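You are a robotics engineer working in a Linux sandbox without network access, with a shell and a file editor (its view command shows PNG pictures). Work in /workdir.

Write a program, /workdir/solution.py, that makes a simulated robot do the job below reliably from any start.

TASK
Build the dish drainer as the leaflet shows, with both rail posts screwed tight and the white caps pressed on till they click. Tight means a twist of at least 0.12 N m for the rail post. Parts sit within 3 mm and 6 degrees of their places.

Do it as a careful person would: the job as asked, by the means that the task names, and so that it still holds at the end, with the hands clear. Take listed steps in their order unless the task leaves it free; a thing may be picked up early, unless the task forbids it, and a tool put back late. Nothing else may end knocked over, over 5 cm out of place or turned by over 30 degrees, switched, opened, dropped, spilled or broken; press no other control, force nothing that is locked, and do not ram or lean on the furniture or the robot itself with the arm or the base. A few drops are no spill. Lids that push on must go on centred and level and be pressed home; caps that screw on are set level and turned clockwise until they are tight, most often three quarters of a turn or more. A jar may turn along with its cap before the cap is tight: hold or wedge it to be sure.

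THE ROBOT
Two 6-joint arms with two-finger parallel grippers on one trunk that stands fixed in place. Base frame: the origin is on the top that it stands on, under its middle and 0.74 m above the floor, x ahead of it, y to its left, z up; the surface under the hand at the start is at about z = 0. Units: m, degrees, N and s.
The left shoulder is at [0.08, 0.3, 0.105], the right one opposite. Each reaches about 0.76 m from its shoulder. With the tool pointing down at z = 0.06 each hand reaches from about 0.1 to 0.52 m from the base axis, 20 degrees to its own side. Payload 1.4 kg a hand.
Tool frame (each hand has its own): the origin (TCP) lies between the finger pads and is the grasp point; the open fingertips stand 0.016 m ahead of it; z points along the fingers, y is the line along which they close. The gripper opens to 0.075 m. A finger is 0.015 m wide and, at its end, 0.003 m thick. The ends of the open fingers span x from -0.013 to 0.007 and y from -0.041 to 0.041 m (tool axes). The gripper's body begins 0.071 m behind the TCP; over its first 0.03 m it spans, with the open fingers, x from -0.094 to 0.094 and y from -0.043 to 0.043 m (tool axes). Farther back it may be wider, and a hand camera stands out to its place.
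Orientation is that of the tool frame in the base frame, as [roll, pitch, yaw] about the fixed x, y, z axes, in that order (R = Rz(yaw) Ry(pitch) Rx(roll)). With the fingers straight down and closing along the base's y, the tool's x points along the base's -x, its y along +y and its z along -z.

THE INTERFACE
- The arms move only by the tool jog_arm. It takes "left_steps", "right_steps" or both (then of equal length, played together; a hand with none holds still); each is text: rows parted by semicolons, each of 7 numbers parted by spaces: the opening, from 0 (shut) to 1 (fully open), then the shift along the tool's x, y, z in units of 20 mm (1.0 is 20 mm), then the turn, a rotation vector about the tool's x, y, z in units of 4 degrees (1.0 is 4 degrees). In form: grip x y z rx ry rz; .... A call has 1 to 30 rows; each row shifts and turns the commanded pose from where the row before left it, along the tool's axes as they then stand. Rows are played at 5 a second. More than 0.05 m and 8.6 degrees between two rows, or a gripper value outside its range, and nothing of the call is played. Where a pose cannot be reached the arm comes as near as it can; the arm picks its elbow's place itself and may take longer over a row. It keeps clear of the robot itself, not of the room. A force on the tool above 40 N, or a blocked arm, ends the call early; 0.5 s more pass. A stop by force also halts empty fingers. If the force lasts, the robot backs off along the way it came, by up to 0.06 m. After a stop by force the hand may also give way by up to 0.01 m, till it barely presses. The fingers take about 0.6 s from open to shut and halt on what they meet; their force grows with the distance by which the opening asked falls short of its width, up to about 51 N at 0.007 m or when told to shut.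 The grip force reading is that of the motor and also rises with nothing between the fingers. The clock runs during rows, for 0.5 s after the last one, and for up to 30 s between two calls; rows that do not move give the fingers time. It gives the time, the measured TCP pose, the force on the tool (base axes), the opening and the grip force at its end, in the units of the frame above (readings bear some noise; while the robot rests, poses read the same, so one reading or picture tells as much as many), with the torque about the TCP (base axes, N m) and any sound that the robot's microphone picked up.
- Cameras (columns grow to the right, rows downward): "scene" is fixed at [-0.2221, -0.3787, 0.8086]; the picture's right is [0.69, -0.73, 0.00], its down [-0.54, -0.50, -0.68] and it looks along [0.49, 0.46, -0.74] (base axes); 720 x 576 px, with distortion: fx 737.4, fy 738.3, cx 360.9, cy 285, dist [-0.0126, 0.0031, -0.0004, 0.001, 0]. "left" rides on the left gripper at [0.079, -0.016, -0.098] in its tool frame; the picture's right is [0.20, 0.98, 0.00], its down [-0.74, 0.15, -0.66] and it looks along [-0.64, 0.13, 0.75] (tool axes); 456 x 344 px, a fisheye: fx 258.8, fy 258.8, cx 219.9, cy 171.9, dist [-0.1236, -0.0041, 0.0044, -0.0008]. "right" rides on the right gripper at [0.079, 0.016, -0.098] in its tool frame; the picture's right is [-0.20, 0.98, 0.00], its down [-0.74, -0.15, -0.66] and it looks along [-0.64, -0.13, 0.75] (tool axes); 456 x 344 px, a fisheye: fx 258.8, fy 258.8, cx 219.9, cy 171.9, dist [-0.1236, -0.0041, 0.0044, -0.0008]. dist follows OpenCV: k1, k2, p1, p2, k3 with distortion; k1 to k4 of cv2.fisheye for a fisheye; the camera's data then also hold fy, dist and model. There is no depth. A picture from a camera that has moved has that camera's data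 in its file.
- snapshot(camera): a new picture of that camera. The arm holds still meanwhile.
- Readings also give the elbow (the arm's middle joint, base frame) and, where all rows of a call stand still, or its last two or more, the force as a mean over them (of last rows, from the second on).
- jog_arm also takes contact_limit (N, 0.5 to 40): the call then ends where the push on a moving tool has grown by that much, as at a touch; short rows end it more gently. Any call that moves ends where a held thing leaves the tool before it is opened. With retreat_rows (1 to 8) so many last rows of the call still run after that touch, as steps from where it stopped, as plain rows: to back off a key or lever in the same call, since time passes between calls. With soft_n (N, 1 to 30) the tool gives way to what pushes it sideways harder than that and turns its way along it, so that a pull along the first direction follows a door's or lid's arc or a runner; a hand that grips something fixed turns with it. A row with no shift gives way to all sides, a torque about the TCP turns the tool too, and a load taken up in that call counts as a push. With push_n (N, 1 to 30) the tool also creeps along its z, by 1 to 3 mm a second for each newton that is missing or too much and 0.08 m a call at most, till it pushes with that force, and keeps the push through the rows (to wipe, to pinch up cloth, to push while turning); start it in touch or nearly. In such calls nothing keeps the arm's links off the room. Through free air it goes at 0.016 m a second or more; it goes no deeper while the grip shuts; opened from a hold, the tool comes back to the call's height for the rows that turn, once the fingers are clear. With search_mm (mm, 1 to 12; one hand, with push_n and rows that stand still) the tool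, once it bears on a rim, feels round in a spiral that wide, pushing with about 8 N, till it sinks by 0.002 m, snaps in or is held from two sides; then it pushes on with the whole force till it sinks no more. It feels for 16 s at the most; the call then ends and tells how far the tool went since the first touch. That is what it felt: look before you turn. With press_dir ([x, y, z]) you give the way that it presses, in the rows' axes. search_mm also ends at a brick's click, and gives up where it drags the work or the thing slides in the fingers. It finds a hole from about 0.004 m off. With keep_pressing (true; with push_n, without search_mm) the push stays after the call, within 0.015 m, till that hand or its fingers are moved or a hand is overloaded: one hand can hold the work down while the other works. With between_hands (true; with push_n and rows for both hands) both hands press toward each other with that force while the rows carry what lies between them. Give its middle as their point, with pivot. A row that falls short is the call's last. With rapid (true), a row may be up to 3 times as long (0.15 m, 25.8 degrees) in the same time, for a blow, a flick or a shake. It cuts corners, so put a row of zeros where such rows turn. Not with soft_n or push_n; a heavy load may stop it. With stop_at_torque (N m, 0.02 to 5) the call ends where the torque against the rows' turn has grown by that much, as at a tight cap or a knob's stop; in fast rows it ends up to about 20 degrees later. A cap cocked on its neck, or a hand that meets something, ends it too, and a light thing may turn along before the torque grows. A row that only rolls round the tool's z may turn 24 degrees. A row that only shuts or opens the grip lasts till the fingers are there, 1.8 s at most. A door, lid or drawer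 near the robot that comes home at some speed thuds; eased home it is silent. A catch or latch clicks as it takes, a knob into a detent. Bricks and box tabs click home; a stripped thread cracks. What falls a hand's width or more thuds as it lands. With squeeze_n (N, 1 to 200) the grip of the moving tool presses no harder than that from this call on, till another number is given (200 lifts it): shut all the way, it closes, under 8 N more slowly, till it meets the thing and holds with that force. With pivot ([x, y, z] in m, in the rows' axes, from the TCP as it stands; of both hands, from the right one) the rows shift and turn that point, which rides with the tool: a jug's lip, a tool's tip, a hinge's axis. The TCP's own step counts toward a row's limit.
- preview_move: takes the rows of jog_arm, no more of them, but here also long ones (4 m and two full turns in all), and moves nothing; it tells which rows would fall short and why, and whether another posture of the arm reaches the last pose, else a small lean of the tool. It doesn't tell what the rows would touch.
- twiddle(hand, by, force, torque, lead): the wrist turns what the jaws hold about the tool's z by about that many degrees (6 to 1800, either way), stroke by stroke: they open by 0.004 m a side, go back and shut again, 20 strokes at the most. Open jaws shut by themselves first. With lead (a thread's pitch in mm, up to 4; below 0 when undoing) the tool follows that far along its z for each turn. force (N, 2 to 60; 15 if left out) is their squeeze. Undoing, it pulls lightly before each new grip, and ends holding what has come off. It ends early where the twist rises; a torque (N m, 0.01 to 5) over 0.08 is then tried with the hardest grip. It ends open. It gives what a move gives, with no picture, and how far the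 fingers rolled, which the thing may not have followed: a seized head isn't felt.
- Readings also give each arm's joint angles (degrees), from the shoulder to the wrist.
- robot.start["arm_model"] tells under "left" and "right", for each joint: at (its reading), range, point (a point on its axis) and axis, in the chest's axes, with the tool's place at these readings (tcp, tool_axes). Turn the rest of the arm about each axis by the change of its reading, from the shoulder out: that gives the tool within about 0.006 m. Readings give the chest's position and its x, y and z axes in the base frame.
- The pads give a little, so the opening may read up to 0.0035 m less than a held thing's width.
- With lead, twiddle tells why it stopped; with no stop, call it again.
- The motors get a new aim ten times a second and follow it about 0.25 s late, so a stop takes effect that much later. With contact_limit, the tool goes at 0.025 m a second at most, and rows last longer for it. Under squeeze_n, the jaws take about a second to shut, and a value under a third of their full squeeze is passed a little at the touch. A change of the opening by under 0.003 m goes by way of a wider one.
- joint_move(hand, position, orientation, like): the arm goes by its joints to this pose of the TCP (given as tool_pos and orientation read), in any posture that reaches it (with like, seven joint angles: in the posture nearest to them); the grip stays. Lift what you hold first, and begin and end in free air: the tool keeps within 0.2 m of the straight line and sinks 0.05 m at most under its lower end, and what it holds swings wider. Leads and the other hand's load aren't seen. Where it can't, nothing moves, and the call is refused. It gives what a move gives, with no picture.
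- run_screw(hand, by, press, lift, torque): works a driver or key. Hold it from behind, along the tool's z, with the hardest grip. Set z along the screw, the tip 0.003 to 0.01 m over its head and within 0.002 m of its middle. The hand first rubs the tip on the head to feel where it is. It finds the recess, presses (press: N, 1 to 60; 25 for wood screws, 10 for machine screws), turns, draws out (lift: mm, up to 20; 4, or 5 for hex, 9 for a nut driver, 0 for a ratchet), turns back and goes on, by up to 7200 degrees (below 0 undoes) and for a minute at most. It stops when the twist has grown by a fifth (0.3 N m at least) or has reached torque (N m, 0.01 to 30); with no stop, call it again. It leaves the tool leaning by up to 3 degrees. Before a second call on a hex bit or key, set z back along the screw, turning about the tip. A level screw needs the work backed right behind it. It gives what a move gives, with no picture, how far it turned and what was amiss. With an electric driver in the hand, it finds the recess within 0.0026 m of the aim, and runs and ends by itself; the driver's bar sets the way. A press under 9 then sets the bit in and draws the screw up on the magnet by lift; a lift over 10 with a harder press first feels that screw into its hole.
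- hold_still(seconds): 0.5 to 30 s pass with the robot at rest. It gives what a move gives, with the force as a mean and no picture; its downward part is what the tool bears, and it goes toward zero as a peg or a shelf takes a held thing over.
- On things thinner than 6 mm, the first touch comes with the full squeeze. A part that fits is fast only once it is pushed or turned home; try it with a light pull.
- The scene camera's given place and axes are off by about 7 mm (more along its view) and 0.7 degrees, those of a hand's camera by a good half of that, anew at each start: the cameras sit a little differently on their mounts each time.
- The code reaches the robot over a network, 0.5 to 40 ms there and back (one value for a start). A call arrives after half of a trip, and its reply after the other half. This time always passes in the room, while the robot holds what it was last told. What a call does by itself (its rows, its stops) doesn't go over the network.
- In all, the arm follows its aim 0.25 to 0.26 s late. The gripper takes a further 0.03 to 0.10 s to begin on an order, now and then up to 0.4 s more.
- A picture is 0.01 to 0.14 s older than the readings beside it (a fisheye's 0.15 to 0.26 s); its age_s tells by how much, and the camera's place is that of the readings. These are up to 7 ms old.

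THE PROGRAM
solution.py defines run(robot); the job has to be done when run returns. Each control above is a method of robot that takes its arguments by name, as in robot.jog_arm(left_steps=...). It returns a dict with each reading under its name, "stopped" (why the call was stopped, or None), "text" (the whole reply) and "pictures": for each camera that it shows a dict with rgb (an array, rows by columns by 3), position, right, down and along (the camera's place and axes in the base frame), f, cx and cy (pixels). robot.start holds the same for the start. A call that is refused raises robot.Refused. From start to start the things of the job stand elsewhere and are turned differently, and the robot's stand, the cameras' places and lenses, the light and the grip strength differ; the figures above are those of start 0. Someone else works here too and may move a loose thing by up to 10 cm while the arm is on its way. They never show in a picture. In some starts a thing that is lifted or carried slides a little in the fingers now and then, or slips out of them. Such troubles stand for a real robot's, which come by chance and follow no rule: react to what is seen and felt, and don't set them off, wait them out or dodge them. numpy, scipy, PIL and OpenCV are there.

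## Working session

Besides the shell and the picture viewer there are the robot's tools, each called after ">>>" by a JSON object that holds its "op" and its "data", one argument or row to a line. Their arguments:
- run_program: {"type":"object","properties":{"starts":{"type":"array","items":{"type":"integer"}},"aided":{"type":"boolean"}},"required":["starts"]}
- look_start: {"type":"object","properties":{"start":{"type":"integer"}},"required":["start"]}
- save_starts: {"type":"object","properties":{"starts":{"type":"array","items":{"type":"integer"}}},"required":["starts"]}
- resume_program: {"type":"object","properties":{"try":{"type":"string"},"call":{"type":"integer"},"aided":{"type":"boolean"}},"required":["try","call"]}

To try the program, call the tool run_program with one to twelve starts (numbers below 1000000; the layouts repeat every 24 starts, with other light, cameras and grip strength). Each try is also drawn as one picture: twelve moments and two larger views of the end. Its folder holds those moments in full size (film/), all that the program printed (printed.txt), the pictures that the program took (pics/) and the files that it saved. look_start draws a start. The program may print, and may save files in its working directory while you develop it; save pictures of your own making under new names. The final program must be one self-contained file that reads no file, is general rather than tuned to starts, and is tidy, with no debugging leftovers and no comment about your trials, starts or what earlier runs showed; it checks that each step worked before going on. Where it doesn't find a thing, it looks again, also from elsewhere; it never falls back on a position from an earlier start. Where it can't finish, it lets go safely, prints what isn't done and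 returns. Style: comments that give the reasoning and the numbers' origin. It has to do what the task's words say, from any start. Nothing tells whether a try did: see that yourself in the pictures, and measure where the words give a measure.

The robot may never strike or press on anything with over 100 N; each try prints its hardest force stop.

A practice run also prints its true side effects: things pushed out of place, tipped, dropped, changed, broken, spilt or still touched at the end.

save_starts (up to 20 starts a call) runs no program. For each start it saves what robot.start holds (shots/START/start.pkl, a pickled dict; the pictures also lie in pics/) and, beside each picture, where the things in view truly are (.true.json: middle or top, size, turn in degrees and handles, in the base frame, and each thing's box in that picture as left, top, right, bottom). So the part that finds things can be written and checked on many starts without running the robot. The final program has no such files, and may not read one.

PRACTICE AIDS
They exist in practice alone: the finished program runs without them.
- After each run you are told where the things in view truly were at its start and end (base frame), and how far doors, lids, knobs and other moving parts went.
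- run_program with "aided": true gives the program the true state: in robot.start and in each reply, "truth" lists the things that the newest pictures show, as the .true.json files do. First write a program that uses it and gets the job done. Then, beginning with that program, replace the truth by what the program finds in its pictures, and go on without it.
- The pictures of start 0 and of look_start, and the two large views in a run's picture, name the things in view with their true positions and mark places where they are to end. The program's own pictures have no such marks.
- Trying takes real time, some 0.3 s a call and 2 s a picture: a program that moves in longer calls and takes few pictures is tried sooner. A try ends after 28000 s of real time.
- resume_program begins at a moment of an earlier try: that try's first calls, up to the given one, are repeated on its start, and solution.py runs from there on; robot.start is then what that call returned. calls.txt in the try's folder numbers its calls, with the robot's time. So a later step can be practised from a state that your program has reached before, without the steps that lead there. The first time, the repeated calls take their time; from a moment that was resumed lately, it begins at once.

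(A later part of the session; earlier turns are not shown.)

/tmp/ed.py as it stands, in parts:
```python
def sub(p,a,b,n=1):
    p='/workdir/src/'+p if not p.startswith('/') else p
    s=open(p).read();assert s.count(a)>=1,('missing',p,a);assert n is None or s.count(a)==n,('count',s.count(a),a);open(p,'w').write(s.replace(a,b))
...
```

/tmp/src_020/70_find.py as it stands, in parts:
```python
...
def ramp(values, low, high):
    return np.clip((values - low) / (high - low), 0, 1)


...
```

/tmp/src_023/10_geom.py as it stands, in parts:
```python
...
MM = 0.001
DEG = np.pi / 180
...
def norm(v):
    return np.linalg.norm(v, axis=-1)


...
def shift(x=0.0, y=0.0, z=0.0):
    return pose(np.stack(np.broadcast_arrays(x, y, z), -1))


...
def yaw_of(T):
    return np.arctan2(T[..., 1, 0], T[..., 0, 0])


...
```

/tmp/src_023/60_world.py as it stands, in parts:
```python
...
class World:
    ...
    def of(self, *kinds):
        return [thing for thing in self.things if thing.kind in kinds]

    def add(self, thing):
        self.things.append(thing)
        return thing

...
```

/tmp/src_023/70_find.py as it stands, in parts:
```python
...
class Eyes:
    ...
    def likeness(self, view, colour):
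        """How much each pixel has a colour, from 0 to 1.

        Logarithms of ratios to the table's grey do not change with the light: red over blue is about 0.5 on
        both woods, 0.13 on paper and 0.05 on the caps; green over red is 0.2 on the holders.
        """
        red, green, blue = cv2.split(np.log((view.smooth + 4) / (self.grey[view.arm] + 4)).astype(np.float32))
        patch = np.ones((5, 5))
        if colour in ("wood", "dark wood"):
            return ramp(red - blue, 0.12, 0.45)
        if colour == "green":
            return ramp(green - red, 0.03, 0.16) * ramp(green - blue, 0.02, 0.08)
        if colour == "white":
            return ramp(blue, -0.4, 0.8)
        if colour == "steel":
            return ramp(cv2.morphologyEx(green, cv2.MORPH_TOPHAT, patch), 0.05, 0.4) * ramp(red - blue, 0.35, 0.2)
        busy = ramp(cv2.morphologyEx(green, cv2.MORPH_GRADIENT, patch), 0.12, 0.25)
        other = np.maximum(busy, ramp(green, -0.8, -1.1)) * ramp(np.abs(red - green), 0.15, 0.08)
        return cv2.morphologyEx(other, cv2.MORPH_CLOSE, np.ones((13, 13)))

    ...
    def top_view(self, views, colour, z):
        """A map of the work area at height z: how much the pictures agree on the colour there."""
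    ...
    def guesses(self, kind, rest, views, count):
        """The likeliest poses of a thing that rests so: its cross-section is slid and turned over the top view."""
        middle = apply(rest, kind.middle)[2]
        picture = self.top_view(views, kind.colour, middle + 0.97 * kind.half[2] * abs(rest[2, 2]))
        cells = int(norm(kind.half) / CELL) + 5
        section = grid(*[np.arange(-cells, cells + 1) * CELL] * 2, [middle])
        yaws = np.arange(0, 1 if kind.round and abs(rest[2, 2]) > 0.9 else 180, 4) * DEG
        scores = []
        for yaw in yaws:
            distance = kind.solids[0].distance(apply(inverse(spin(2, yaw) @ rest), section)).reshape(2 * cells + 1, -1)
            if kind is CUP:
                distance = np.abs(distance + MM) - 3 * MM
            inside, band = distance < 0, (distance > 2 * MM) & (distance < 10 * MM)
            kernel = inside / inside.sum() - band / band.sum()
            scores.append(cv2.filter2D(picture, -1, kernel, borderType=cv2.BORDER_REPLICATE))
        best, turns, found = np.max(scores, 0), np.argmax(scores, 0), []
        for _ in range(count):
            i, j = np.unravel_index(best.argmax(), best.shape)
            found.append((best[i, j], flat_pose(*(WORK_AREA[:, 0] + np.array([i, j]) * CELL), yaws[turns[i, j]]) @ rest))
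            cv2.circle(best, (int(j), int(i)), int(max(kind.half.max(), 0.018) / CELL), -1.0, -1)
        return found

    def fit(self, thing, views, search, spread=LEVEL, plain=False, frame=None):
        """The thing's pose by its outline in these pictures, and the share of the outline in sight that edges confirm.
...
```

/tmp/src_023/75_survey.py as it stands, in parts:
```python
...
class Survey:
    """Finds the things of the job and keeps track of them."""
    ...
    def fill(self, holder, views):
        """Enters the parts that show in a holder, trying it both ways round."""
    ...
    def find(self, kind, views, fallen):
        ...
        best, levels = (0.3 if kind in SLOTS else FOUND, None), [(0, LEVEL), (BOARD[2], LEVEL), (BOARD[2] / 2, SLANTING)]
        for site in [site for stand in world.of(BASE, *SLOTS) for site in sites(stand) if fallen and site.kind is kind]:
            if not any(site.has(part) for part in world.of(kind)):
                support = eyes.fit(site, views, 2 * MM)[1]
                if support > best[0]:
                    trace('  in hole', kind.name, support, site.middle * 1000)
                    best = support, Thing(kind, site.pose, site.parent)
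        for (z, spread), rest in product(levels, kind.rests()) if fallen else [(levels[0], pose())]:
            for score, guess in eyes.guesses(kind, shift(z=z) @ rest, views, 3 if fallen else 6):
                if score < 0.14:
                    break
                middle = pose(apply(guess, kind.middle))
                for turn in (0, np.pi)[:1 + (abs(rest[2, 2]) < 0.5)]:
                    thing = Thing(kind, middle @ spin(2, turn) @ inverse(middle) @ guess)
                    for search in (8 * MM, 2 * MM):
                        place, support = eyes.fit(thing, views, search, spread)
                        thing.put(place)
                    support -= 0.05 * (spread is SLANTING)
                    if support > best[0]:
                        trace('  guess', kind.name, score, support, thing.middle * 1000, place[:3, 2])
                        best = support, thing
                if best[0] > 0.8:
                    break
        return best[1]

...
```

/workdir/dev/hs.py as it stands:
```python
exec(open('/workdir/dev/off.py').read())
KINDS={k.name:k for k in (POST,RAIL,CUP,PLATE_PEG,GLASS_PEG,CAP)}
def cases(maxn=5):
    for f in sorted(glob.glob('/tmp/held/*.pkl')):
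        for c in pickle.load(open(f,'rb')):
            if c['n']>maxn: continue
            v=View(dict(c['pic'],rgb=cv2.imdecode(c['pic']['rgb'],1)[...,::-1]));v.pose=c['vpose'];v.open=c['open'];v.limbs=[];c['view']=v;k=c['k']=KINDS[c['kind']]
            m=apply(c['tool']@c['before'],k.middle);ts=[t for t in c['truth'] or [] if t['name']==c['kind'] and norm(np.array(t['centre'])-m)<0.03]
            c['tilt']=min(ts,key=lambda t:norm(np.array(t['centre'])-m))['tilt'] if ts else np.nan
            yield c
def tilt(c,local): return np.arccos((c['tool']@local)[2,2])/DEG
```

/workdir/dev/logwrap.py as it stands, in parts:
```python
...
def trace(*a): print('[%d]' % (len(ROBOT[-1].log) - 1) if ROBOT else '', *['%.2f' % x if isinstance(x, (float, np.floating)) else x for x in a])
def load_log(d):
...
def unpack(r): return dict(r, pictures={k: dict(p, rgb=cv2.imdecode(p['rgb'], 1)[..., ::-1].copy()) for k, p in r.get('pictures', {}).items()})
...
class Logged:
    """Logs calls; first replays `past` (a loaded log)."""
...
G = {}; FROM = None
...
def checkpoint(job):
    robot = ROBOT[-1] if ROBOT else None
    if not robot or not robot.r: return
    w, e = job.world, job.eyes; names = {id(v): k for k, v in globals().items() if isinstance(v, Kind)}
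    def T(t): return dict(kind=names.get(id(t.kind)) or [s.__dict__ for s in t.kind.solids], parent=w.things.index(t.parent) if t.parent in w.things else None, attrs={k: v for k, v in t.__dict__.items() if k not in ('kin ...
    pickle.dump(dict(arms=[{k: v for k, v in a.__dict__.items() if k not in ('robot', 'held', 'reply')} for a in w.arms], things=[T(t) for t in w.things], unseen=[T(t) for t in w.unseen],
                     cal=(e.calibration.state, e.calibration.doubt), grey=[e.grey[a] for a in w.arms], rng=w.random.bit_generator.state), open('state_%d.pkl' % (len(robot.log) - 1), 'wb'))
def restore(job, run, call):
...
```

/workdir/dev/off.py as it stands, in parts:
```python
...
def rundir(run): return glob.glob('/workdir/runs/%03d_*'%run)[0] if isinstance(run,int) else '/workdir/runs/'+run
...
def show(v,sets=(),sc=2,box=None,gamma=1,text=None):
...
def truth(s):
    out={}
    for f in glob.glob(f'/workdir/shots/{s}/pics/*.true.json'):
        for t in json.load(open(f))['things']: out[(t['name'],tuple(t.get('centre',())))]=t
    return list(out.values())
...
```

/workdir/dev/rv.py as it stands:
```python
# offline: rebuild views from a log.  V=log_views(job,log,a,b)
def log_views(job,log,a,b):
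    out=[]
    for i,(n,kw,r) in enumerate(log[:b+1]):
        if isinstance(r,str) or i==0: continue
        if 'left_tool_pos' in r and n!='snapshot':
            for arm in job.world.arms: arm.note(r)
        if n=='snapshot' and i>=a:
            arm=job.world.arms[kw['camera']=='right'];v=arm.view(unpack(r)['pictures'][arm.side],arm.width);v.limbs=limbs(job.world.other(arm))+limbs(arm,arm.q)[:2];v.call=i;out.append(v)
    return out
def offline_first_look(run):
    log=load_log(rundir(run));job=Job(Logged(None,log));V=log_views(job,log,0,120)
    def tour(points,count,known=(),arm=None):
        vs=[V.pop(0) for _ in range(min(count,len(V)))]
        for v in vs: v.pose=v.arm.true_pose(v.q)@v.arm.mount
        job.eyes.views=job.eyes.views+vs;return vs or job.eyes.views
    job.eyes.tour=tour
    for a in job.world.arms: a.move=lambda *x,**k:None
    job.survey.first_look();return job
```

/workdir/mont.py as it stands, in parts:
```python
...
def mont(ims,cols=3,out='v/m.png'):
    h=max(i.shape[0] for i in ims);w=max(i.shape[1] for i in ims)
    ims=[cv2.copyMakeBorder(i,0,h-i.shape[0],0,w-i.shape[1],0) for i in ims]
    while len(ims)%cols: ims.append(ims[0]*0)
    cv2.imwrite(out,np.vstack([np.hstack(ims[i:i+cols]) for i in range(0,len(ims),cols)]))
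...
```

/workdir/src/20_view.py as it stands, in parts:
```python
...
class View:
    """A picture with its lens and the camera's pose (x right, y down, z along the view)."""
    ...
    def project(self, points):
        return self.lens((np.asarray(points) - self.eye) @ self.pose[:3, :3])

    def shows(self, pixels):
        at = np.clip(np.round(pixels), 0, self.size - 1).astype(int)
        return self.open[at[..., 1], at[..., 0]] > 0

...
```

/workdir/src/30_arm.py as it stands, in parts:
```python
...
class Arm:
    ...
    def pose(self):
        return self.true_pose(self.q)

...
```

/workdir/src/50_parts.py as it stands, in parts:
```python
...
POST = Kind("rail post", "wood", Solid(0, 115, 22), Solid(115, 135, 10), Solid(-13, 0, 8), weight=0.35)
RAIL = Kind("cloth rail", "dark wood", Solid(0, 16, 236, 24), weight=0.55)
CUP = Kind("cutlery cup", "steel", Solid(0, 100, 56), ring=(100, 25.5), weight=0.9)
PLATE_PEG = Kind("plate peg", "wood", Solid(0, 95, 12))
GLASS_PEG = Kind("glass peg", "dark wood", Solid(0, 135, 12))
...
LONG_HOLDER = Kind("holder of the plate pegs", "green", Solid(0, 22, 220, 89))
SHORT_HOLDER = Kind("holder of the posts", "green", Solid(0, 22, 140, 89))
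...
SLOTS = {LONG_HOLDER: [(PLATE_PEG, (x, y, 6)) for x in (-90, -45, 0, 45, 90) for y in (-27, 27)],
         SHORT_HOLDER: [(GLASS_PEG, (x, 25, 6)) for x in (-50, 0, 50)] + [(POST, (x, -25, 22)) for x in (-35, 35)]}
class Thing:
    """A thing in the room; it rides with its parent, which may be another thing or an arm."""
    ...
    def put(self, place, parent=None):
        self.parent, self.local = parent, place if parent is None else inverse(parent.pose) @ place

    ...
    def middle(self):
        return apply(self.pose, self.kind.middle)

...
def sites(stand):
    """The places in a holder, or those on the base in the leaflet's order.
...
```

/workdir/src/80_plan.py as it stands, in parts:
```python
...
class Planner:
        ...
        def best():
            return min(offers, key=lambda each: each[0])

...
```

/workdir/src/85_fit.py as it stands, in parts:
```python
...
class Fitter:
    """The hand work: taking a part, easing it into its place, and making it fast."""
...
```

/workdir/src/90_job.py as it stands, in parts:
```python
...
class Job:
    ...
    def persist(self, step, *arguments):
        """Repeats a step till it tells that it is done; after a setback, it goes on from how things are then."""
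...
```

```bash
cd /workdir && cat > /tmp/a.py <<'E'
exec(open('/workdir/dev/off.py').read());exec(open('/workdir/dev/rv.py').read())
import io,contextlib
ims=[]
for r,kinds in (('023_start9',[CUP]),('023_start11',[LONG_HOLDER,SHORT_HOLDER]),('023_start23',[LONG_HOLDER,SHORT_HOLDER])):
    class Stop(Exception): pass
    def ts(s,views): G['s']=s,views;raise Stop
    Survey.take_stock=ts
    try:
        with contextlib.redirect_stdout(io.StringIO()): offline_first_look(r)
    except Stop: pass
    s,views=G['s']
    for k in kinds:
        for sc,g in s.eyes.guesses(k,pose(),views,3):
            t=Thing(k,g)
            for se in(8*MM,2*MM): p,su=s.eyes.fit(t,views,se);t.put(p)
            print(r,k.name,'%.2f'%sc,(g[:2,3]*1e3).round(),round(yaw_of(g)/DEG),(p[:2,3]*1e3).round(),round(yaw_of(p)/DEG),'%.2f'%su)
    m=s.eyes.top_view(views,kinds[0].colour,kinds[0].high);ims.append(cv2.resize(cv2.cvtColor((np.clip(m,0,1)*255).astype(np.uint8)[::-1,::-1],8),None,fx=1.3,fy=1.3))
mont(ims,3)
E
python3 /tmp/a.py
```

```text
023_start9 cutlery cup 0.12 [ 228. -353.] 0 [ 219. -351.] 0 0.52
023_start9 cutlery cup 0.07 [ 452. -398.] 0 [ 459. -412.] 0 0.49
023_start9 cutlery cup 0.07 [ 215. -280.] 0 [ 218. -293.] 0 0.41
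023_start11 holder of the plate pegs 0.43 [318. 340.] 20 [315. 359.] 21 0.73
023_start11 holder of the plate pegs 0.34 [ 355. -188.] 20 [ 357. -194.] 20 0.30
023_start11 holder of the plate pegs 0.19 [402. 410.] 72 [407. 415.] 70 0.17
023_start11 holder of the posts 0.53 [ 375. -180.] 20 [ 377. -186.] 20 0.78
023_start11 holder of the posts 0.37 [358. 355.] 20 [352. 373.] 21 0.56
023_start11 holder of the posts 0.36 [270. 322.] 20 [278. 345.] 21 0.62
023_start23 holder of the plate pegs 0.48 [408. 355.] 0 [412. 354.] -3 0.35
023_start23 holder of the plate pegs 0.37 [ 322. -172.] 168 [ 324. -178.] 164 0.35
023_start23 holder of the plate pegs 0.19 [298. 360.] 176 [298. 383.] 177 0.33
023_start23 holder of the posts 0.57 [ 312. -170.] 168 [ 314. -175.] 165 0.74
023_start23 holder of the posts 0.41 [448. 352.] 0 [450. 353.] -4 0.30
023_start23 holder of the posts 0.36 [367. 355.] 176 [377. 379.] 177 0.63
```

View /workdir/v/m.png

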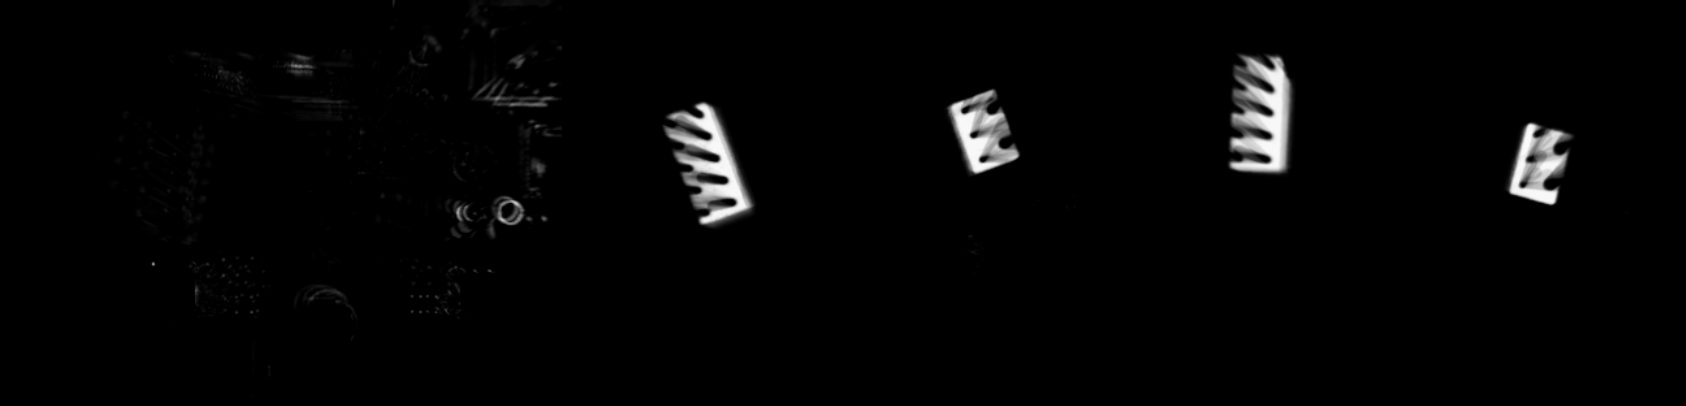

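```bash
cd /workdir && cat >> dev/rv.py <<'E'
import io,contextlib
def before_stock(r):
    class Stop(Exception): pass
    def ts(s,views): G['s']=s,views;raise Stop
    old=Survey.take_stock;Survey.take_stock=ts
    try:
        with contextlib.redirect_stdout(io.StringIO()): offline_first_look(r)
    except Stop: pass
    Survey.take_stock=old;return G['s']
E
cat > /tmp/a.py <<'E'
exec(open('/workdir/dev/off.py').read());exec(open('/workdir/dev/rv.py').read())
ims=[]
for n in (9,11,23):
    s,views=before_stock('023_start%d'%n);c=np.array([t for t in truth(n) if t['name']=='cutlery cup'][0]['centre']);k=0
    for v in views:
        p=v.project(c+[0,0,.04])
        if v.shows(p) and k<8: k+=1;ims.append(show(v,[],2,(p[0]-50,p[1]-60,int(p[0]-50)+100,int(p[1]-60)+100),text='%d %.2f'%(v.call,norm(c-v.eye))))
    ims+=[ims[-1]*0]*(8-k)
mont(ims,8)
print([(n,*[round(x*1000) for x in t['centre'][:2]]) for n in range(24) for t in truth(n) if t['name']=='cutlery cup'])
E
python3 /tmp/a.py
```

```text
[(0, 45, -93), (1, 206, -58), (2, 160, -125), (3, 140, -28), (4, 266, -194), (5, 131, -20), (6, 185, -220), (7, 95, 101), (8, 107, -76), (9, 540, -183), (10, 142, -32), (11, 185, -98), (12, 115, -108), (13, 146, -14), (14, 180, -125), (15, 142, -89), (16, 101, 44), (17, 58, -109), (19, 193, -142), (20, 49, -112), (22, 143, -114), (23, 165, -196)]
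```

View /workdir/v/m.png

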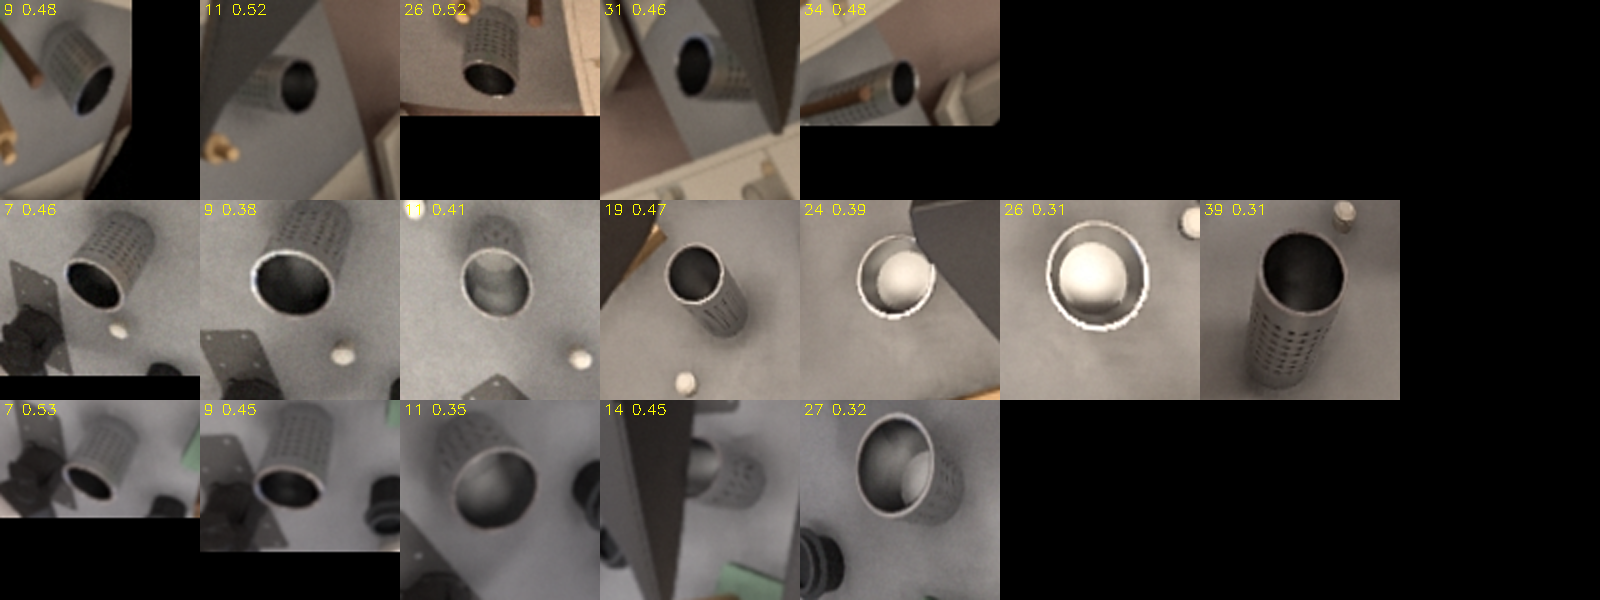

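```bash
cd /workdir && cat > /tmp/e.py <<'E'
exec(open('/workdir/dev/ed.py').read())
sub('70_find.py','ramp(cv2.morphologyEx(green, cv2.MORPH_TOPHAT, patch), 0.05, 0.4) * ramp(red - blue, 0.35, 0.2)','ramp(green - cv2.erode(green, patch), 0.1, 0.5) * ramp(green, -0.9, -0.4) * ramp(red - blue, 0.35, 0.2)')
sub('70_find.py','''middle + 0.97 * kind.half[2] * abs(rest[2, 2]))''','''middle + 0.97 * kind.half[2] * abs(rest[2, 2]) * kind.round)''')
E
python3 /tmp/e.py; ./build.sh /dev/null; ls -d runs/02[0-3]_*; cat > /tmp/a.py <<'E'
exec(open('/workdir/dev/off.py').read());exec(open('/workdir/dev/rv.py').read())
for r in sorted(glob.glob('/workdir/runs/02[23]_*'))[int(sys.argv[1])::2]:
    r=r.split('/')[-1];s,views=before_stock(r);o=[]
    for k in (LONG_HOLDER,SHORT_HOLDER,RAIL,CUP):
        o.append('|')
        for i,(sc,g) in enumerate(s.eyes.guesses(k,pose(),views,4 if k is CUP else 1)):
            t=Thing(k,g)
            for se in(8*MM if k.round else 20*MM,2*MM): p,su=s.eyes.fit(t,views,se);t.put(p)
            tr=[x for x in truth(int(r.split('start')[1])) if x['name']==k.name]
            o.append('%.2f/%.2f/%d%s'%(sc,su,norm((p-g)[:2,3])*1e3,'*' if tr and norm(t.middle-tr[0]['centre'])<.025 else ''))
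            if k is not CUP: s.world.add(t)
            if k in SLOTS:
                with contextlib.redirect_stdout(io.StringIO()): s.fill(t,views)
    print(r,*o,len(s.world.of(PLATE_PEG,GLASS_PEG,POST)))
E
python3 /tmp/a.py 0 > /tmp/o1 & python3 /tmp/a.py 1; wait; cat /tmp/o1
```

```text
runs/020_start0
runs/020_start1
runs/020_start13
runs/020_start19
runs/020_start2
runs/020_start8
runs/020_start9
runs/021_start0
runs/021_start1
runs/022_start19
runs/022_start3
runs/022_start8
runs/023_start0
runs/023_start11
runs/023_start17
runs/023_start22
runs/023_start23
runs/023_start3
runs/023_start8
runs/023_start9
022_start3 | 0.47/0.74/9 | 0.53/0.73/3 | 0.80/0.97/1* | 0.51/0.83/1* 0.20/0.36/5 0.19/0.40/15 0.17/0.55/9 15
023_start0 | 0.45/0.76/8 | 0.52/0.73/2 | 0.80/0.95/1* | 0.51/0.77/1* 0.33/0.40/3 0.18/0.49/17 0.16/0.60/6 15
023_start17 | 0.49/0.67/8 | 0.51/0.79/2 | 0.49/0.95/2* | 0.53/0.88/0* 0.17/0.32/11 0.16/0.49/14 0.15/0.55/3 15
023_start23 | 0.48/0.72/12 | 0.55/0.74/1 | 0.81/0.97/0* | 0.50/0.78/1* 0.27/0.33/5 0.21/0.36/4 0.17/0.55/7 15
023_start8 | 0.47/0.76/9 | 0.52/0.71/1 | 0.83/0.96/1* | 0.46/0.74/0* 0.28/0.40/6 0.16/0.40/9 0.14/0.46/3 15
022_start19 | 0.45/0.77/7 | 0.46/0.73/3 | 0.81/0.93/2* | 0.57/0.81/1* 0.19/0.47/16 0.17/0.31/6 0.15/0.55/13 15
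022_start8 | 0.46/0.76/11 | 0.52/0.74/1 | 0.83/0.98/1* | 0.44/0.77/2* 0.31/0.42/7 0.15/0.40/2 0.14/0.53/15 15
023_start11 | 0.44/0.74/9 | 0.53/0.78/1 | 0.80/0.99/3* | 0.53/0.87/1* 0.23/0.42/3 0.16/0.54/1 0.14/0.42/7 15
023_start22 | 0.43/0.72/6 | 0.49/0.79/2 | 0.77/0.95/1* | 0.50/0.85/0* 0.15/0.56/6 0.15/0.37/15 0.15/0.52/8 15
023_start3 | 0.47/0.71/10 | 0.53/0.74/2 | 0.81/0.98/1* | 0.48/0.88/2* 0.20/0.39/6 0.19/0.38/14 0.19/0.56/8 15
023_start9 | 0.48/0.77/9 | 0.55/0.71/2 | 0.80/0.98/3* | 0.65/0.72/1* 0.25/0.37/9 0.17/0.43/6 0.16/0.47/9 15
```

```bash
cd /workdir && cat >> dev/rv.py <<'E'
def fallen_case(run,state,a,b,kind,near):
    log=load_log(rundir(run));job=Job(Logged(None,log));restore(job,run,state);V=log_views(job,log,a,b)
    w=job.world;w.things.remove(min(w.of(kind),key=lambda t:norm(t.middle[:2]-near)))
    return job,V
E
ls runs/023_start0/*.pkl runs/023_start17/*.pkl runs/023_start22/*.pkl| xargs -n1 basename | tr '\n' ' '; grep -m1 "pitch" runs/023_start0/out.txt runs/023_start17/out.txt; grep -nE "locate|slipped" runs/023_start22/out.txt | head -5; cat > /tmp/a.py <<'E'
exec(open('/workdir/dev/off.py').read())
ims=[]
for r,a,b in (('023_start0',91,99),('023_start17',70,79)):
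    for i,(n,kw,x) in enumerate(load_log(rundir(r))):
        if n=='snapshot' and a<=i<=b: ims.append(show(View(list(unpack(x)['pictures'].values())[0]),sc=.9,text=i))
mont(ims,4)
E
python3 /tmp/a.py
```

```text
log.pkl state_192.pkl state_47.pkl log.pkl state_172.pkl state_46.pkl log.pkl state_128.pkl state_223.pkl state_254.pkl state_323.pkl state_364.pkl state_384.pkl state_404.pkl state_420.pkl state_446.pkl state_45.pkl state_479.pkl state_503.pkl state_518.pkl state_546.pkl state_575.pkl runs/023_start0/out.txt:[52] rail post right pitch 66.00 cost 5.94 [ 338.24 -185.37   79.5 ] to [449.56 216.53  85.5 ] t 111.90
runs/023_start17/out.txt:[47] rail post right pitch 58.00 cost 5.33 [ 393.1  -217.02   79.57] to [424.8  215.58  85.5 ] t 102.20
216:[305] locate cutlery cup [339.48 147.16  57.29]
744:[823] locate glass peg [430.48 154.16  77.5 ]
779:[858] locate glass peg [425.99 148.95  77.19]
```

View /workdir/v/m.png

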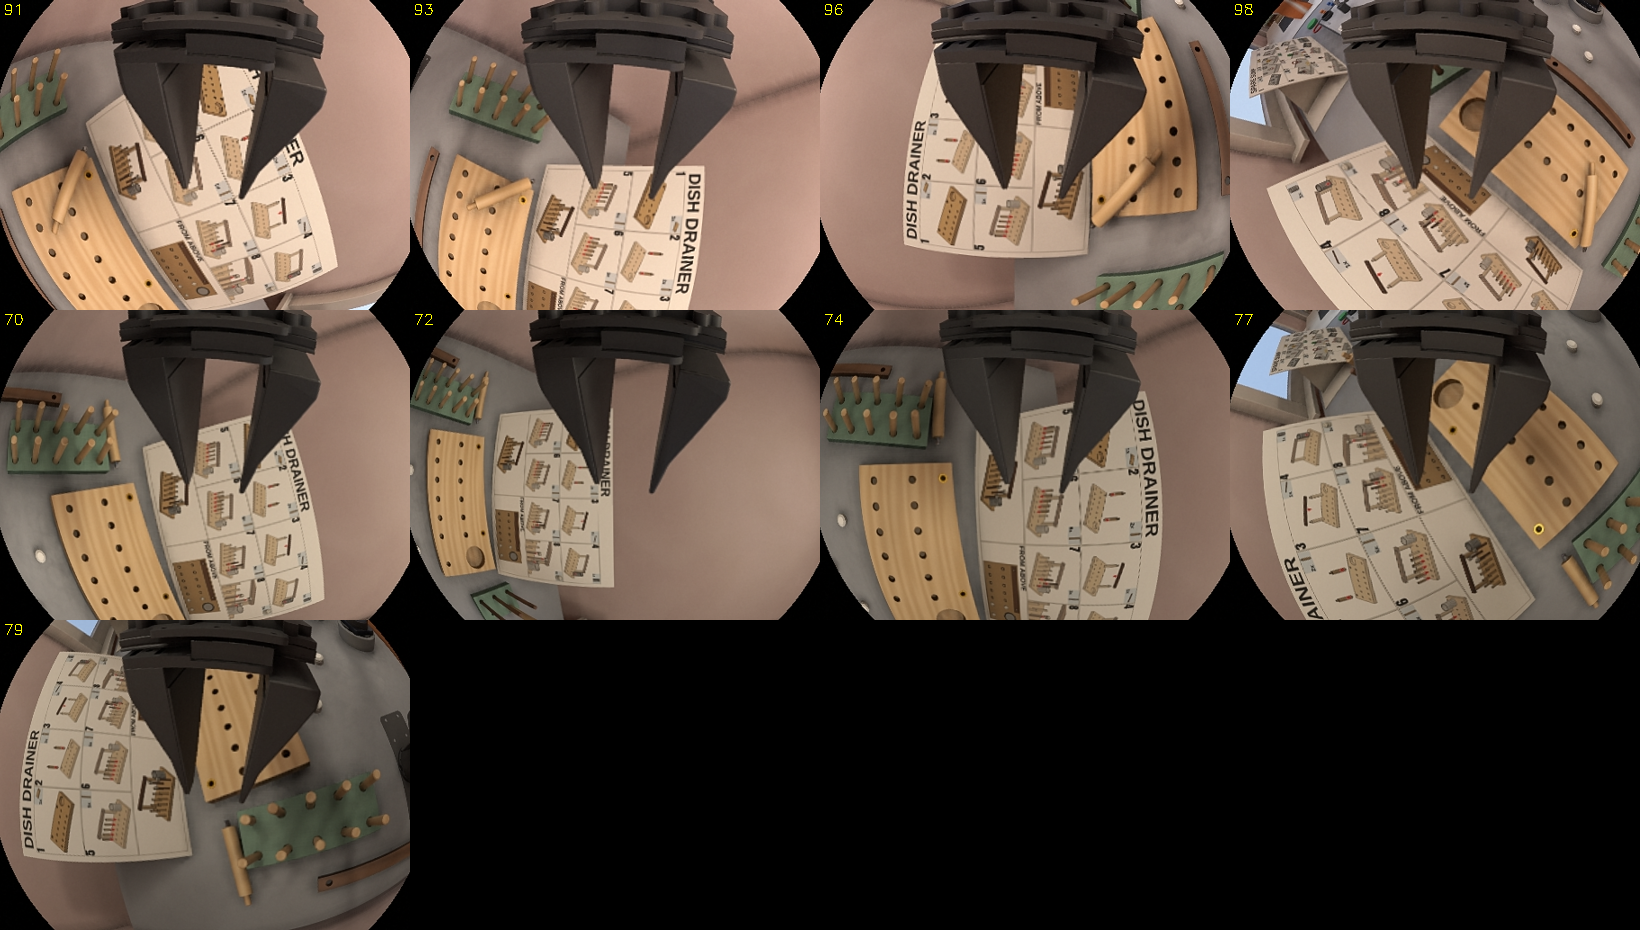

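```bash
cd /workdir && cat > /tmp/e.py <<'E'
exec(open('/workdir/dev/ed.py').read())
sub('75_survey.py','''eyes.guesses(kind, shift(z=z) @ rest, views, 3 if fallen else 6):''','''eyes.guesses(kind, shift(z=z) @ rest, views, 1 if kind in SLOTS else 3 if fallen else 6):''')
sub('75_survey.py','''for search in (8 * MM, 2 * MM):
                        place, support''','''for search in (8 * MM if kind.round else 20 * MM, 2 * MM):
                        place, support''')
sub('75_survey.py','''                if best[0] > 0.8:''','''                if best[1] and best[0] + score > 1.1:''')
E
python3 /tmp/e.py; cat > dev/k1.py <<'E'


# insertion test: no screwing, go on after failures
Fitter.screw = lambda self, post: None
TRIES = 4
def main(robot):
    job = G['j'] = Job(robot)
    job.persist(job.survey.first_look)
    for goal in sites(job.survey.base):
        if goal.kind in (RAIL,): continue
        checkpoint(job)
        if not job.persist(job.advance, goal): trace('GAVE UP', goal.kind.name); job.persist(job.withdraw)
    job.persist(job.withdraw)
E
./build.sh dev/k1.py
```

```text
(no output)
```

>>> {"op": "run_program", "data": {
  "starts": [0,3,9,17,22,23],
  "aided": true
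}}

```text
start 0: the program ran to its end; ended at 1434 s after 845 calls; force stops 0; side effects: dd tall1 is still touched; picture: runs/024_start0/film.png
truly, at the start (base frame, m): drainer base middle [0.385, 0.076, 0.014], turned -91.0 degrees; plate peg middle [0.253, 0.38, 0.054], turned -83.0 degrees; plate peg middle [0.298, 0.385, 0.054], turned -83.0 degrees; plate peg middle [0.343, 0.391, 0.054], turned -83.0 degrees; plate peg middle [0.387, 0.397, 0.054], turned -83.0 degrees; plate peg middle [0.432, 0.403, 0.054], turned -83.0 degrees; plate peg middle [0.26, 0.326, 0.054], turned -83.0 degrees; plate peg middle [0.305, 0.332, 0.054], turned -83.0 degrees; plate peg middle [0.349, 0.338, 0.054], turned -83.0 degrees; plate peg middle [0.394, 0.343, 0.054], turned -83.0 degrees; plate peg middle [0.439, 0.349, 0.054], turned -83.0 degrees; glass peg middle [0.34, -0.137, 0.074], turned -110.0 degrees; glass peg middle [0.387, -0.154, 0.074], turned -110.0 degrees; glass peg middle [0.434, -0.171, 0.074], turned -110.0 degrees; cloth rail middle [0.245, 0.108, 0.008], turned -92.0 degrees; cutlery cup middle [0.045, -0.093, 0.05], turned 99.0 degrees
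truly, at the end (base frame, m): drainer base middle [0.379, 0.088, 0.014], turned -90.0 degrees; plate peg middle [0.394, 0.103, 0.058], turned -160.0 degrees; plate peg middle [0.395, 0.183, 0.058], turned -132.0 degrees; plate peg middle [0.324, 0.063, 0.058], turned 147.0 degrees; plate peg middle [0.324, 0.143, 0.058], turned 170.0 degrees; plate peg middle [0.325, 0.183, 0.058], turned -176.0 degrees; plate peg middle [0.344, 0.205, 0.034], turned 67.0 degrees; plate peg middle [0.29, 0.329, 0.054], turned -79.0 degrees; plate peg middle [0.394, 0.143, 0.058], turned -23.0 degrees; plate peg middle [0.395, 0.223, 0.058], turned -25.0 degrees; plate peg middle [0.324, 0.103, 0.058], turned -179.0 degrees; glass peg middle [0.394, 0.023, 0.078], turned -124.0 degrees; glass peg middle [0.294, -0.299, 0.362], turned -128.0 degrees; glass peg middle [0.433, -0.171, 0.074], turned -110.0 degrees; cloth rail middle [0.245, 0.108, 0.008], turned -92.0 degrees; cutlery cup middle [0.409, -0.035, 0.06], turned -2.0 degrees

start 3: the program ran to its end; ended at 1054 s after 627 calls; force stops 0; side effects: none; picture: runs/024_start3/film.png
truly, at the start (base frame, m): drainer base middle [0.392, 0.104, 0.014], turned -90.0 degrees; plate peg middle [0.192, 0.424, 0.054], turned -101.0 degrees; plate peg middle [0.236, 0.415, 0.054], turned -101.0 degrees; plate peg middle [0.28, 0.406, 0.054], turned -101.0 degrees; plate peg middle [0.325, 0.397, 0.054], turned -101.0 degrees; plate peg middle [0.369, 0.388, 0.054], turned -101.0 degrees; plate peg middle [0.182, 0.371, 0.054], turned -101.0 degrees; plate peg middle [0.226, 0.362, 0.054], turned -101.0 degrees; plate peg middle [0.27, 0.353, 0.054], turned -101.0 degrees; plate peg middle [0.314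, 0.344, 0.054], turned -101.0 degrees; plate peg middle [0.358, 0.335, 0.054], turned -101.0 degrees; glass peg middle [0.301, -0.109, 0.074], turned -105.0 degrees; glass peg middle [0.349, -0.122, 0.074], turned -105.0 degrees; glass peg middle [0.397, -0.135, 0.074], turned -105.0 degrees; cloth rail middle [0.236, 0.156, 0.008], turned -93.0 degrees; cutlery cup middle [0.14, -0.028, 0.05], turned 151.0 degrees
truly, at the end (base frame, m): drainer base middle [0.387, 0.102, 0.014], turned -91.0 degrees; plate peg middle [0.333, 0.158, 0.058], turned 131.0 degrees; plate peg middle [0.331, 0.079, 0.058], turned 144.0 degrees; plate peg middle [0.332, 0.118, 0.058], turned 167.0 degrees; plate peg middle [0.333, 0.198, 0.058], turned 179.0 degrees; plate peg middle [0.334, 0.239, 0.058], turned -37.0 degrees; plate peg middle [0.402, 0.117, 0.058], turned 107.0 degrees; plate peg middle [0.401, 0.077, 0.058], turned 167.0 degrees; plate peg middle [0.402, 0.157, 0.058], turned 167.0 degrees; plate peg middle [0.403, 0.197, 0.058], turned -157.0 degrees; plate peg middle [0.404, 0.237, 0.058], turned -145.0 degrees; glass peg middle [0.4, 0.037, 0.078], turned -80.0 degrees; glass peg middle [0.121, 0.047, 0.008], turned -115.0 degrees; glass peg middle [0.325, 0.038, 0.078], turned -72.0 degrees; cloth rail middle [0.236, 0.156, 0.008], turned -93.0 degrees; cutlery cup middle [0.415, -0.02, 0.06], turned 120.0 degrees

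start 9: the program ran to its end; ended at 1424 s after 884 calls; force stops 0; side effects: none; picture: runs/024_start9/film.png
truly, at the start (base frame, m): drainer base middle [0.368, 0.114, 0.014], turned -93.0 degrees; plate peg middle [0.235, 0.414, 0.054], turned -99.0 degrees; plate peg middle [0.279, 0.407, 0.054], turned -99.0 degrees; plate peg middle [0.324, 0.4, 0.054], turned -99.0 degrees; plate peg middle [0.368, 0.394, 0.054], turned -99.0 degrees; plate peg middle [0.413, 0.387, 0.054], turned -99.0 degrees; plate peg middle [0.226, 0.36, 0.054], turned -99.0 degrees; plate peg middle [0.271, 0.354, 0.054], turned -99.0 degrees; plate peg middle [0.315, 0.347, 0.054], turned -99.0 degrees; plate peg middle [0.36, 0.34, 0.054], turned -99.0 degrees; plate peg middle [0.4, 0.338, 0.054], turned -99.0 degrees; glass peg middle [0.336, -0.109, 0.074], turned -92.0 degrees; glass peg middle [0.386, -0.111, 0.074], turned -92.0 degrees; glass peg middle [0.436, -0.113, 0.074], turned -92.0 degrees; cloth rail middle [0.164, 0.099, 0.008], turned -86.0 degrees; cutlery cup middle [0.54, -0.183, 0.05], turned 109.0 degrees
truly, at the end (base frame, m): drainer base middle [0.358, 0.131, 0.014], turned -91.0 degrees; plate peg middle [0.376, 0.265, 0.058], turned 176.0 degrees; plate peg middle [0.303, 0.147, 0.058], turned 147.0 degrees; plate peg middle [0.304, 0.187, 0.058], turned 179.0 degrees; plate peg middle [0.305, 0.227, 0.058], turned 180.0 degrees; plate peg middle [0.306, 0.267, 0.058], turned -35.0 degrees; plate peg middle [0.373, 0.105, 0.058], turned -110.0 degrees; plate peg middle [0.373, 0.146, 0.058], turned 167.0 degrees; plate peg middle [0.374, 0.185, 0.058], turned -169.0 degrees; plate peg middle [0.376, 0.225, 0.058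], turned -147.0 degrees; plate peg middle [0.303, 0.107, 0.058], turned -108.0 degrees; glass peg middle [0.372, 0.065, 0.078], turned -109.0 degrees; glass peg middle [0.297, 0.067, 0.078], turned -60.0 degrees; glass peg middle [0.296, 0.002, 0.078], turned -59.0 degrees; cloth rail middle [0.164, 0.099, 0.008], turned -86.0 degrees; cutlery cup middle [0.387, 0.009, 0.06], turned 141.0 degrees

start 17: the program ran to its end; ended at 1122 s after 694 calls; force stops 0; side effects: none; picture: runs/024_start17/film.png
truly, at the start (base frame, m): drainer base middle [0.355, 0.082, 0.014], turned -87.0 degrees; plate peg middle [0.194, 0.354, 0.054], turned -93.0 degrees; plate peg middle [0.239, 0.351, 0.054], turned -93.0 degrees; plate peg middle [0.284, 0.349, 0.054], turned -93.0 degrees; plate peg middle [0.329, 0.347, 0.054], turned -93.0 degrees; plate peg middle [0.373, 0.345, 0.054], turned -93.0 degrees; plate peg middle [0.191, 0.3, 0.054], turned -93.0 degrees; plate peg middle [0.236, 0.298, 0.054], turned -93.0 degrees; plate peg middle [0.281, 0.295, 0.054], turned -93.0 degrees; plate peg middle [0.326, 0.293, 0.054], turned -93.0 degrees; plate peg middle [0.371, 0.291, 0.054], turned -93.0 degrees; glass peg middle [0.372, -0.164, 0.074], turned -81.0 degrees; glass peg middle [0.421, -0.157, 0.074], turned -81.0 degrees; glass peg middle [0.47, -0.149, 0.074], turned -81.0 degrees; cloth rail middle [0.176, 0.433, 0.008], turned -6.0 degrees; cutlery cup middle [0.058, -0.109, 0.05], turned 159.0 degrees
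truly, at the end (base frame, m): drainer base middle [0.347, 0.073, 0.014], turned -87.0 degrees; plate peg middle [0.355, 0.209, 0.058], turned -117.0 degrees; plate peg middle [0.294, 0.045, 0.058], turned -117.0 degrees; plate peg middle [0.289, 0.125, 0.058], turned 158.0 degrees; plate peg middle [0.287, 0.165, 0.058], turned -153.0 degrees; plate peg middle [0.285, 0.205, 0.058], turned -177.0 degrees; plate peg middle [0.363, 0.049, 0.058], turned -165.0 degrees; plate peg middle [0.361, 0.089, 0.058], turned 159.0 degrees; plate peg middle [0.357, 0.169, 0.058], turned -142.0 degrees; glass peg middle [0.365, 0.009, 0.078], turned -77.0 degrees; glass peg middle [0.294, -0.06, 0.078], turned -54.0 degrees; glass peg middle [0.291, 0.005, 0.078], turned -50.0 degrees; cloth rail middle [0.176, 0.433, 0.008], turned -6.0 degrees; cutlery cup middle [0.383, -0.048, 0.06], turned 143.0 degrees; peg cap middle [0.365, 0.009, 0.144], turned -125.0 degrees; peg cap middle [0.294, -0.06, 0.144], turned -51.0 degrees

start 22: the program ran to its end; ended at 999 s after 596 calls; force stops 0; side effects: none; picture: runs/024_start22/film.png
truly, at the start (base frame, m): drainer base middle [0.373, 0.025, 0.014], turned 87.0 degrees; plate peg middle [0.185, 0.336, 0.054], turned -73.0 degrees; plate peg middle [0.228, 0.349, 0.054], turned -73.0 degrees; plate peg middle [0.271, 0.362, 0.054], turned -73.0 degrees; plate peg middle [0.314, 0.376, 0.054], turned -73.0 degrees; plate peg middle [0.357, 0.389, 0.054], turned -73.0 degrees; plate peg middle [0.2, 0.284, 0.054], turned -73.0 degrees; plate peg middle [0.243, 0.298, 0.054], turned -73.0 degrees; plate peg middle [0.286, 0.311, 0.054], turned -73.0 degrees; plate peg middle [0.329, 0.324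, 0.054], turned -73.0 degrees; plate peg middle [0.372, 0.337, 0.054], turned -73.0 degrees; glass peg middle [0.315, -0.191, 0.074], turned -102.0 degrees; glass peg middle [0.364, -0.201, 0.074], turned -102.0 degrees; glass peg middle [0.413, -0.212, 0.074], turned -102.0 degrees; cloth rail middle [0.239, 0.1, 0.008], turned -84.0 degrees; cutlery cup middle [0.143, -0.114, 0.05], turned 140.0 degrees
truly, at the end (base frame, m): drainer base middle [0.371, 0.026, 0.014], turned 88.0 degrees; plate peg middle [0.354, -0.028, 0.058], turned -170.0 degrees; plate peg middle [0.356, 0.052, 0.058], turned -147.0 degrees; plate peg middle [0.422, -0.071, 0.058], turned 154.0 degrees; plate peg middle [0.425, 0.009, 0.058], turned 106.0 degrees; plate peg middle [0.426, 0.049, 0.058], turned 120.0 degrees; plate peg middle [0.351, -0.108, 0.058], turned 155.0 degrees; plate peg middle [0.352, -0.068, 0.058], turned -146.0 degrees; plate peg middle [0.355, 0.012, 0.058], turned -170.0 degrees; plate peg middle [0.421, -0.11, 0.058], turned -121.0 degrees; plate peg middle [0.424, -0.031, 0.058], turned -168.0 degrees; glass peg middle [0.435, 0.154, 0.078], turned -102.0 degrees; glass peg middle [0.433, 0.089, 0.078], turned -75.0 degrees; glass peg middle [0.358, 0.092, 0.078], turned -32.0 degrees; cloth rail middle [0.239, 0.1, 0.008], turned -84.0 degrees; cutlery cup middle [0.344, 0.15, 0.06], turned -116.0 degrees

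start 23: the program ran to its end; ended at 1741 s after 1021 calls; force stops 0; side effects: none; picture: runs/024_start23/film.png
truly, at the start (base frame, m): drainer base middle [0.364, 0.119, 0.014], turned 91.0 degrees; plate peg middle [0.326, 0.41, 0.054], turned -92.0 degrees; plate peg middle [0.371, 0.408, 0.054], turned -92.0 degrees; plate peg middle [0.415, 0.406, 0.054], turned -92.0 degrees; plate peg middle [0.46, 0.404, 0.054], turned -92.0 degrees; plate peg middle [0.505, 0.403, 0.054], turned -92.0 degrees; plate peg middle [0.323, 0.356, 0.054], turned -92.0 degrees; plate peg middle [0.368, 0.354, 0.054], turned -92.0 degrees; plate peg middle [0.413, 0.352, 0.054], turned -92.0 degrees; plate peg middle [0.458, 0.35, 0.054], turned -92.0 degrees; plate peg middle [0.503, 0.349, 0.054], turned -92.0 degrees; glass peg middle [0.279, -0.135, 0.074], turned -105.0 degrees; glass peg middle [0.327, -0.148, 0.074], turned -105.0 degrees; glass peg middle [0.375, -0.16, 0.074], turned -105.0 degrees; cloth rail middle [0.136, 0.113, 0.008], turned -74.0 degrees; cutlery cup middle [0.165, -0.196, 0.05], turned -66.0 degrees
truly, at the end (base frame, m): drainer base middle [0.35, 0.12, 0.014], turned 96.0 degrees; plate peg middle [0.345, 0.025, 0.058], turned 126.0 degrees; plate peg middle [0.341, 0.064, 0.058], turned 137.0 degrees; plate peg middle [0.419, -0.008, 0.058], turned 163.0 degrees; plate peg middle [0.415, 0.032, 0.058], turned 163.0 degrees; plate peg middle [0.41, 0.072, 0.058], turned 173.0 degrees; plate peg middle [0.35, -0.015, 0.058], turned 127.0 degrees; plate peg middle [0.336, 0.104, 0.058], turned 174.0 degrees; plate peg middle [0.332, 0.144, 0.058], turned -126.0 degrees; glass peg middle [0.403, 0.191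, 0.078], turned -79.0 degrees; glass peg middle [0.378, 0.212, 0.034], turned -157.0 degrees; cloth rail middle [0.136, 0.113, 0.008], turned -74.0 degrees; cutlery cup middle [0.31, 0.214, 0.055], turned -164.0 degrees; peg cap middle [0.152, -0.133, 0.011], turned -73.0 degrees; peg cap middle [0.403, 0.191, 0.144], turned -91.0 degrees; rail post middle [0.275, 0.178, 0.095], turned -108.0 degrees
```

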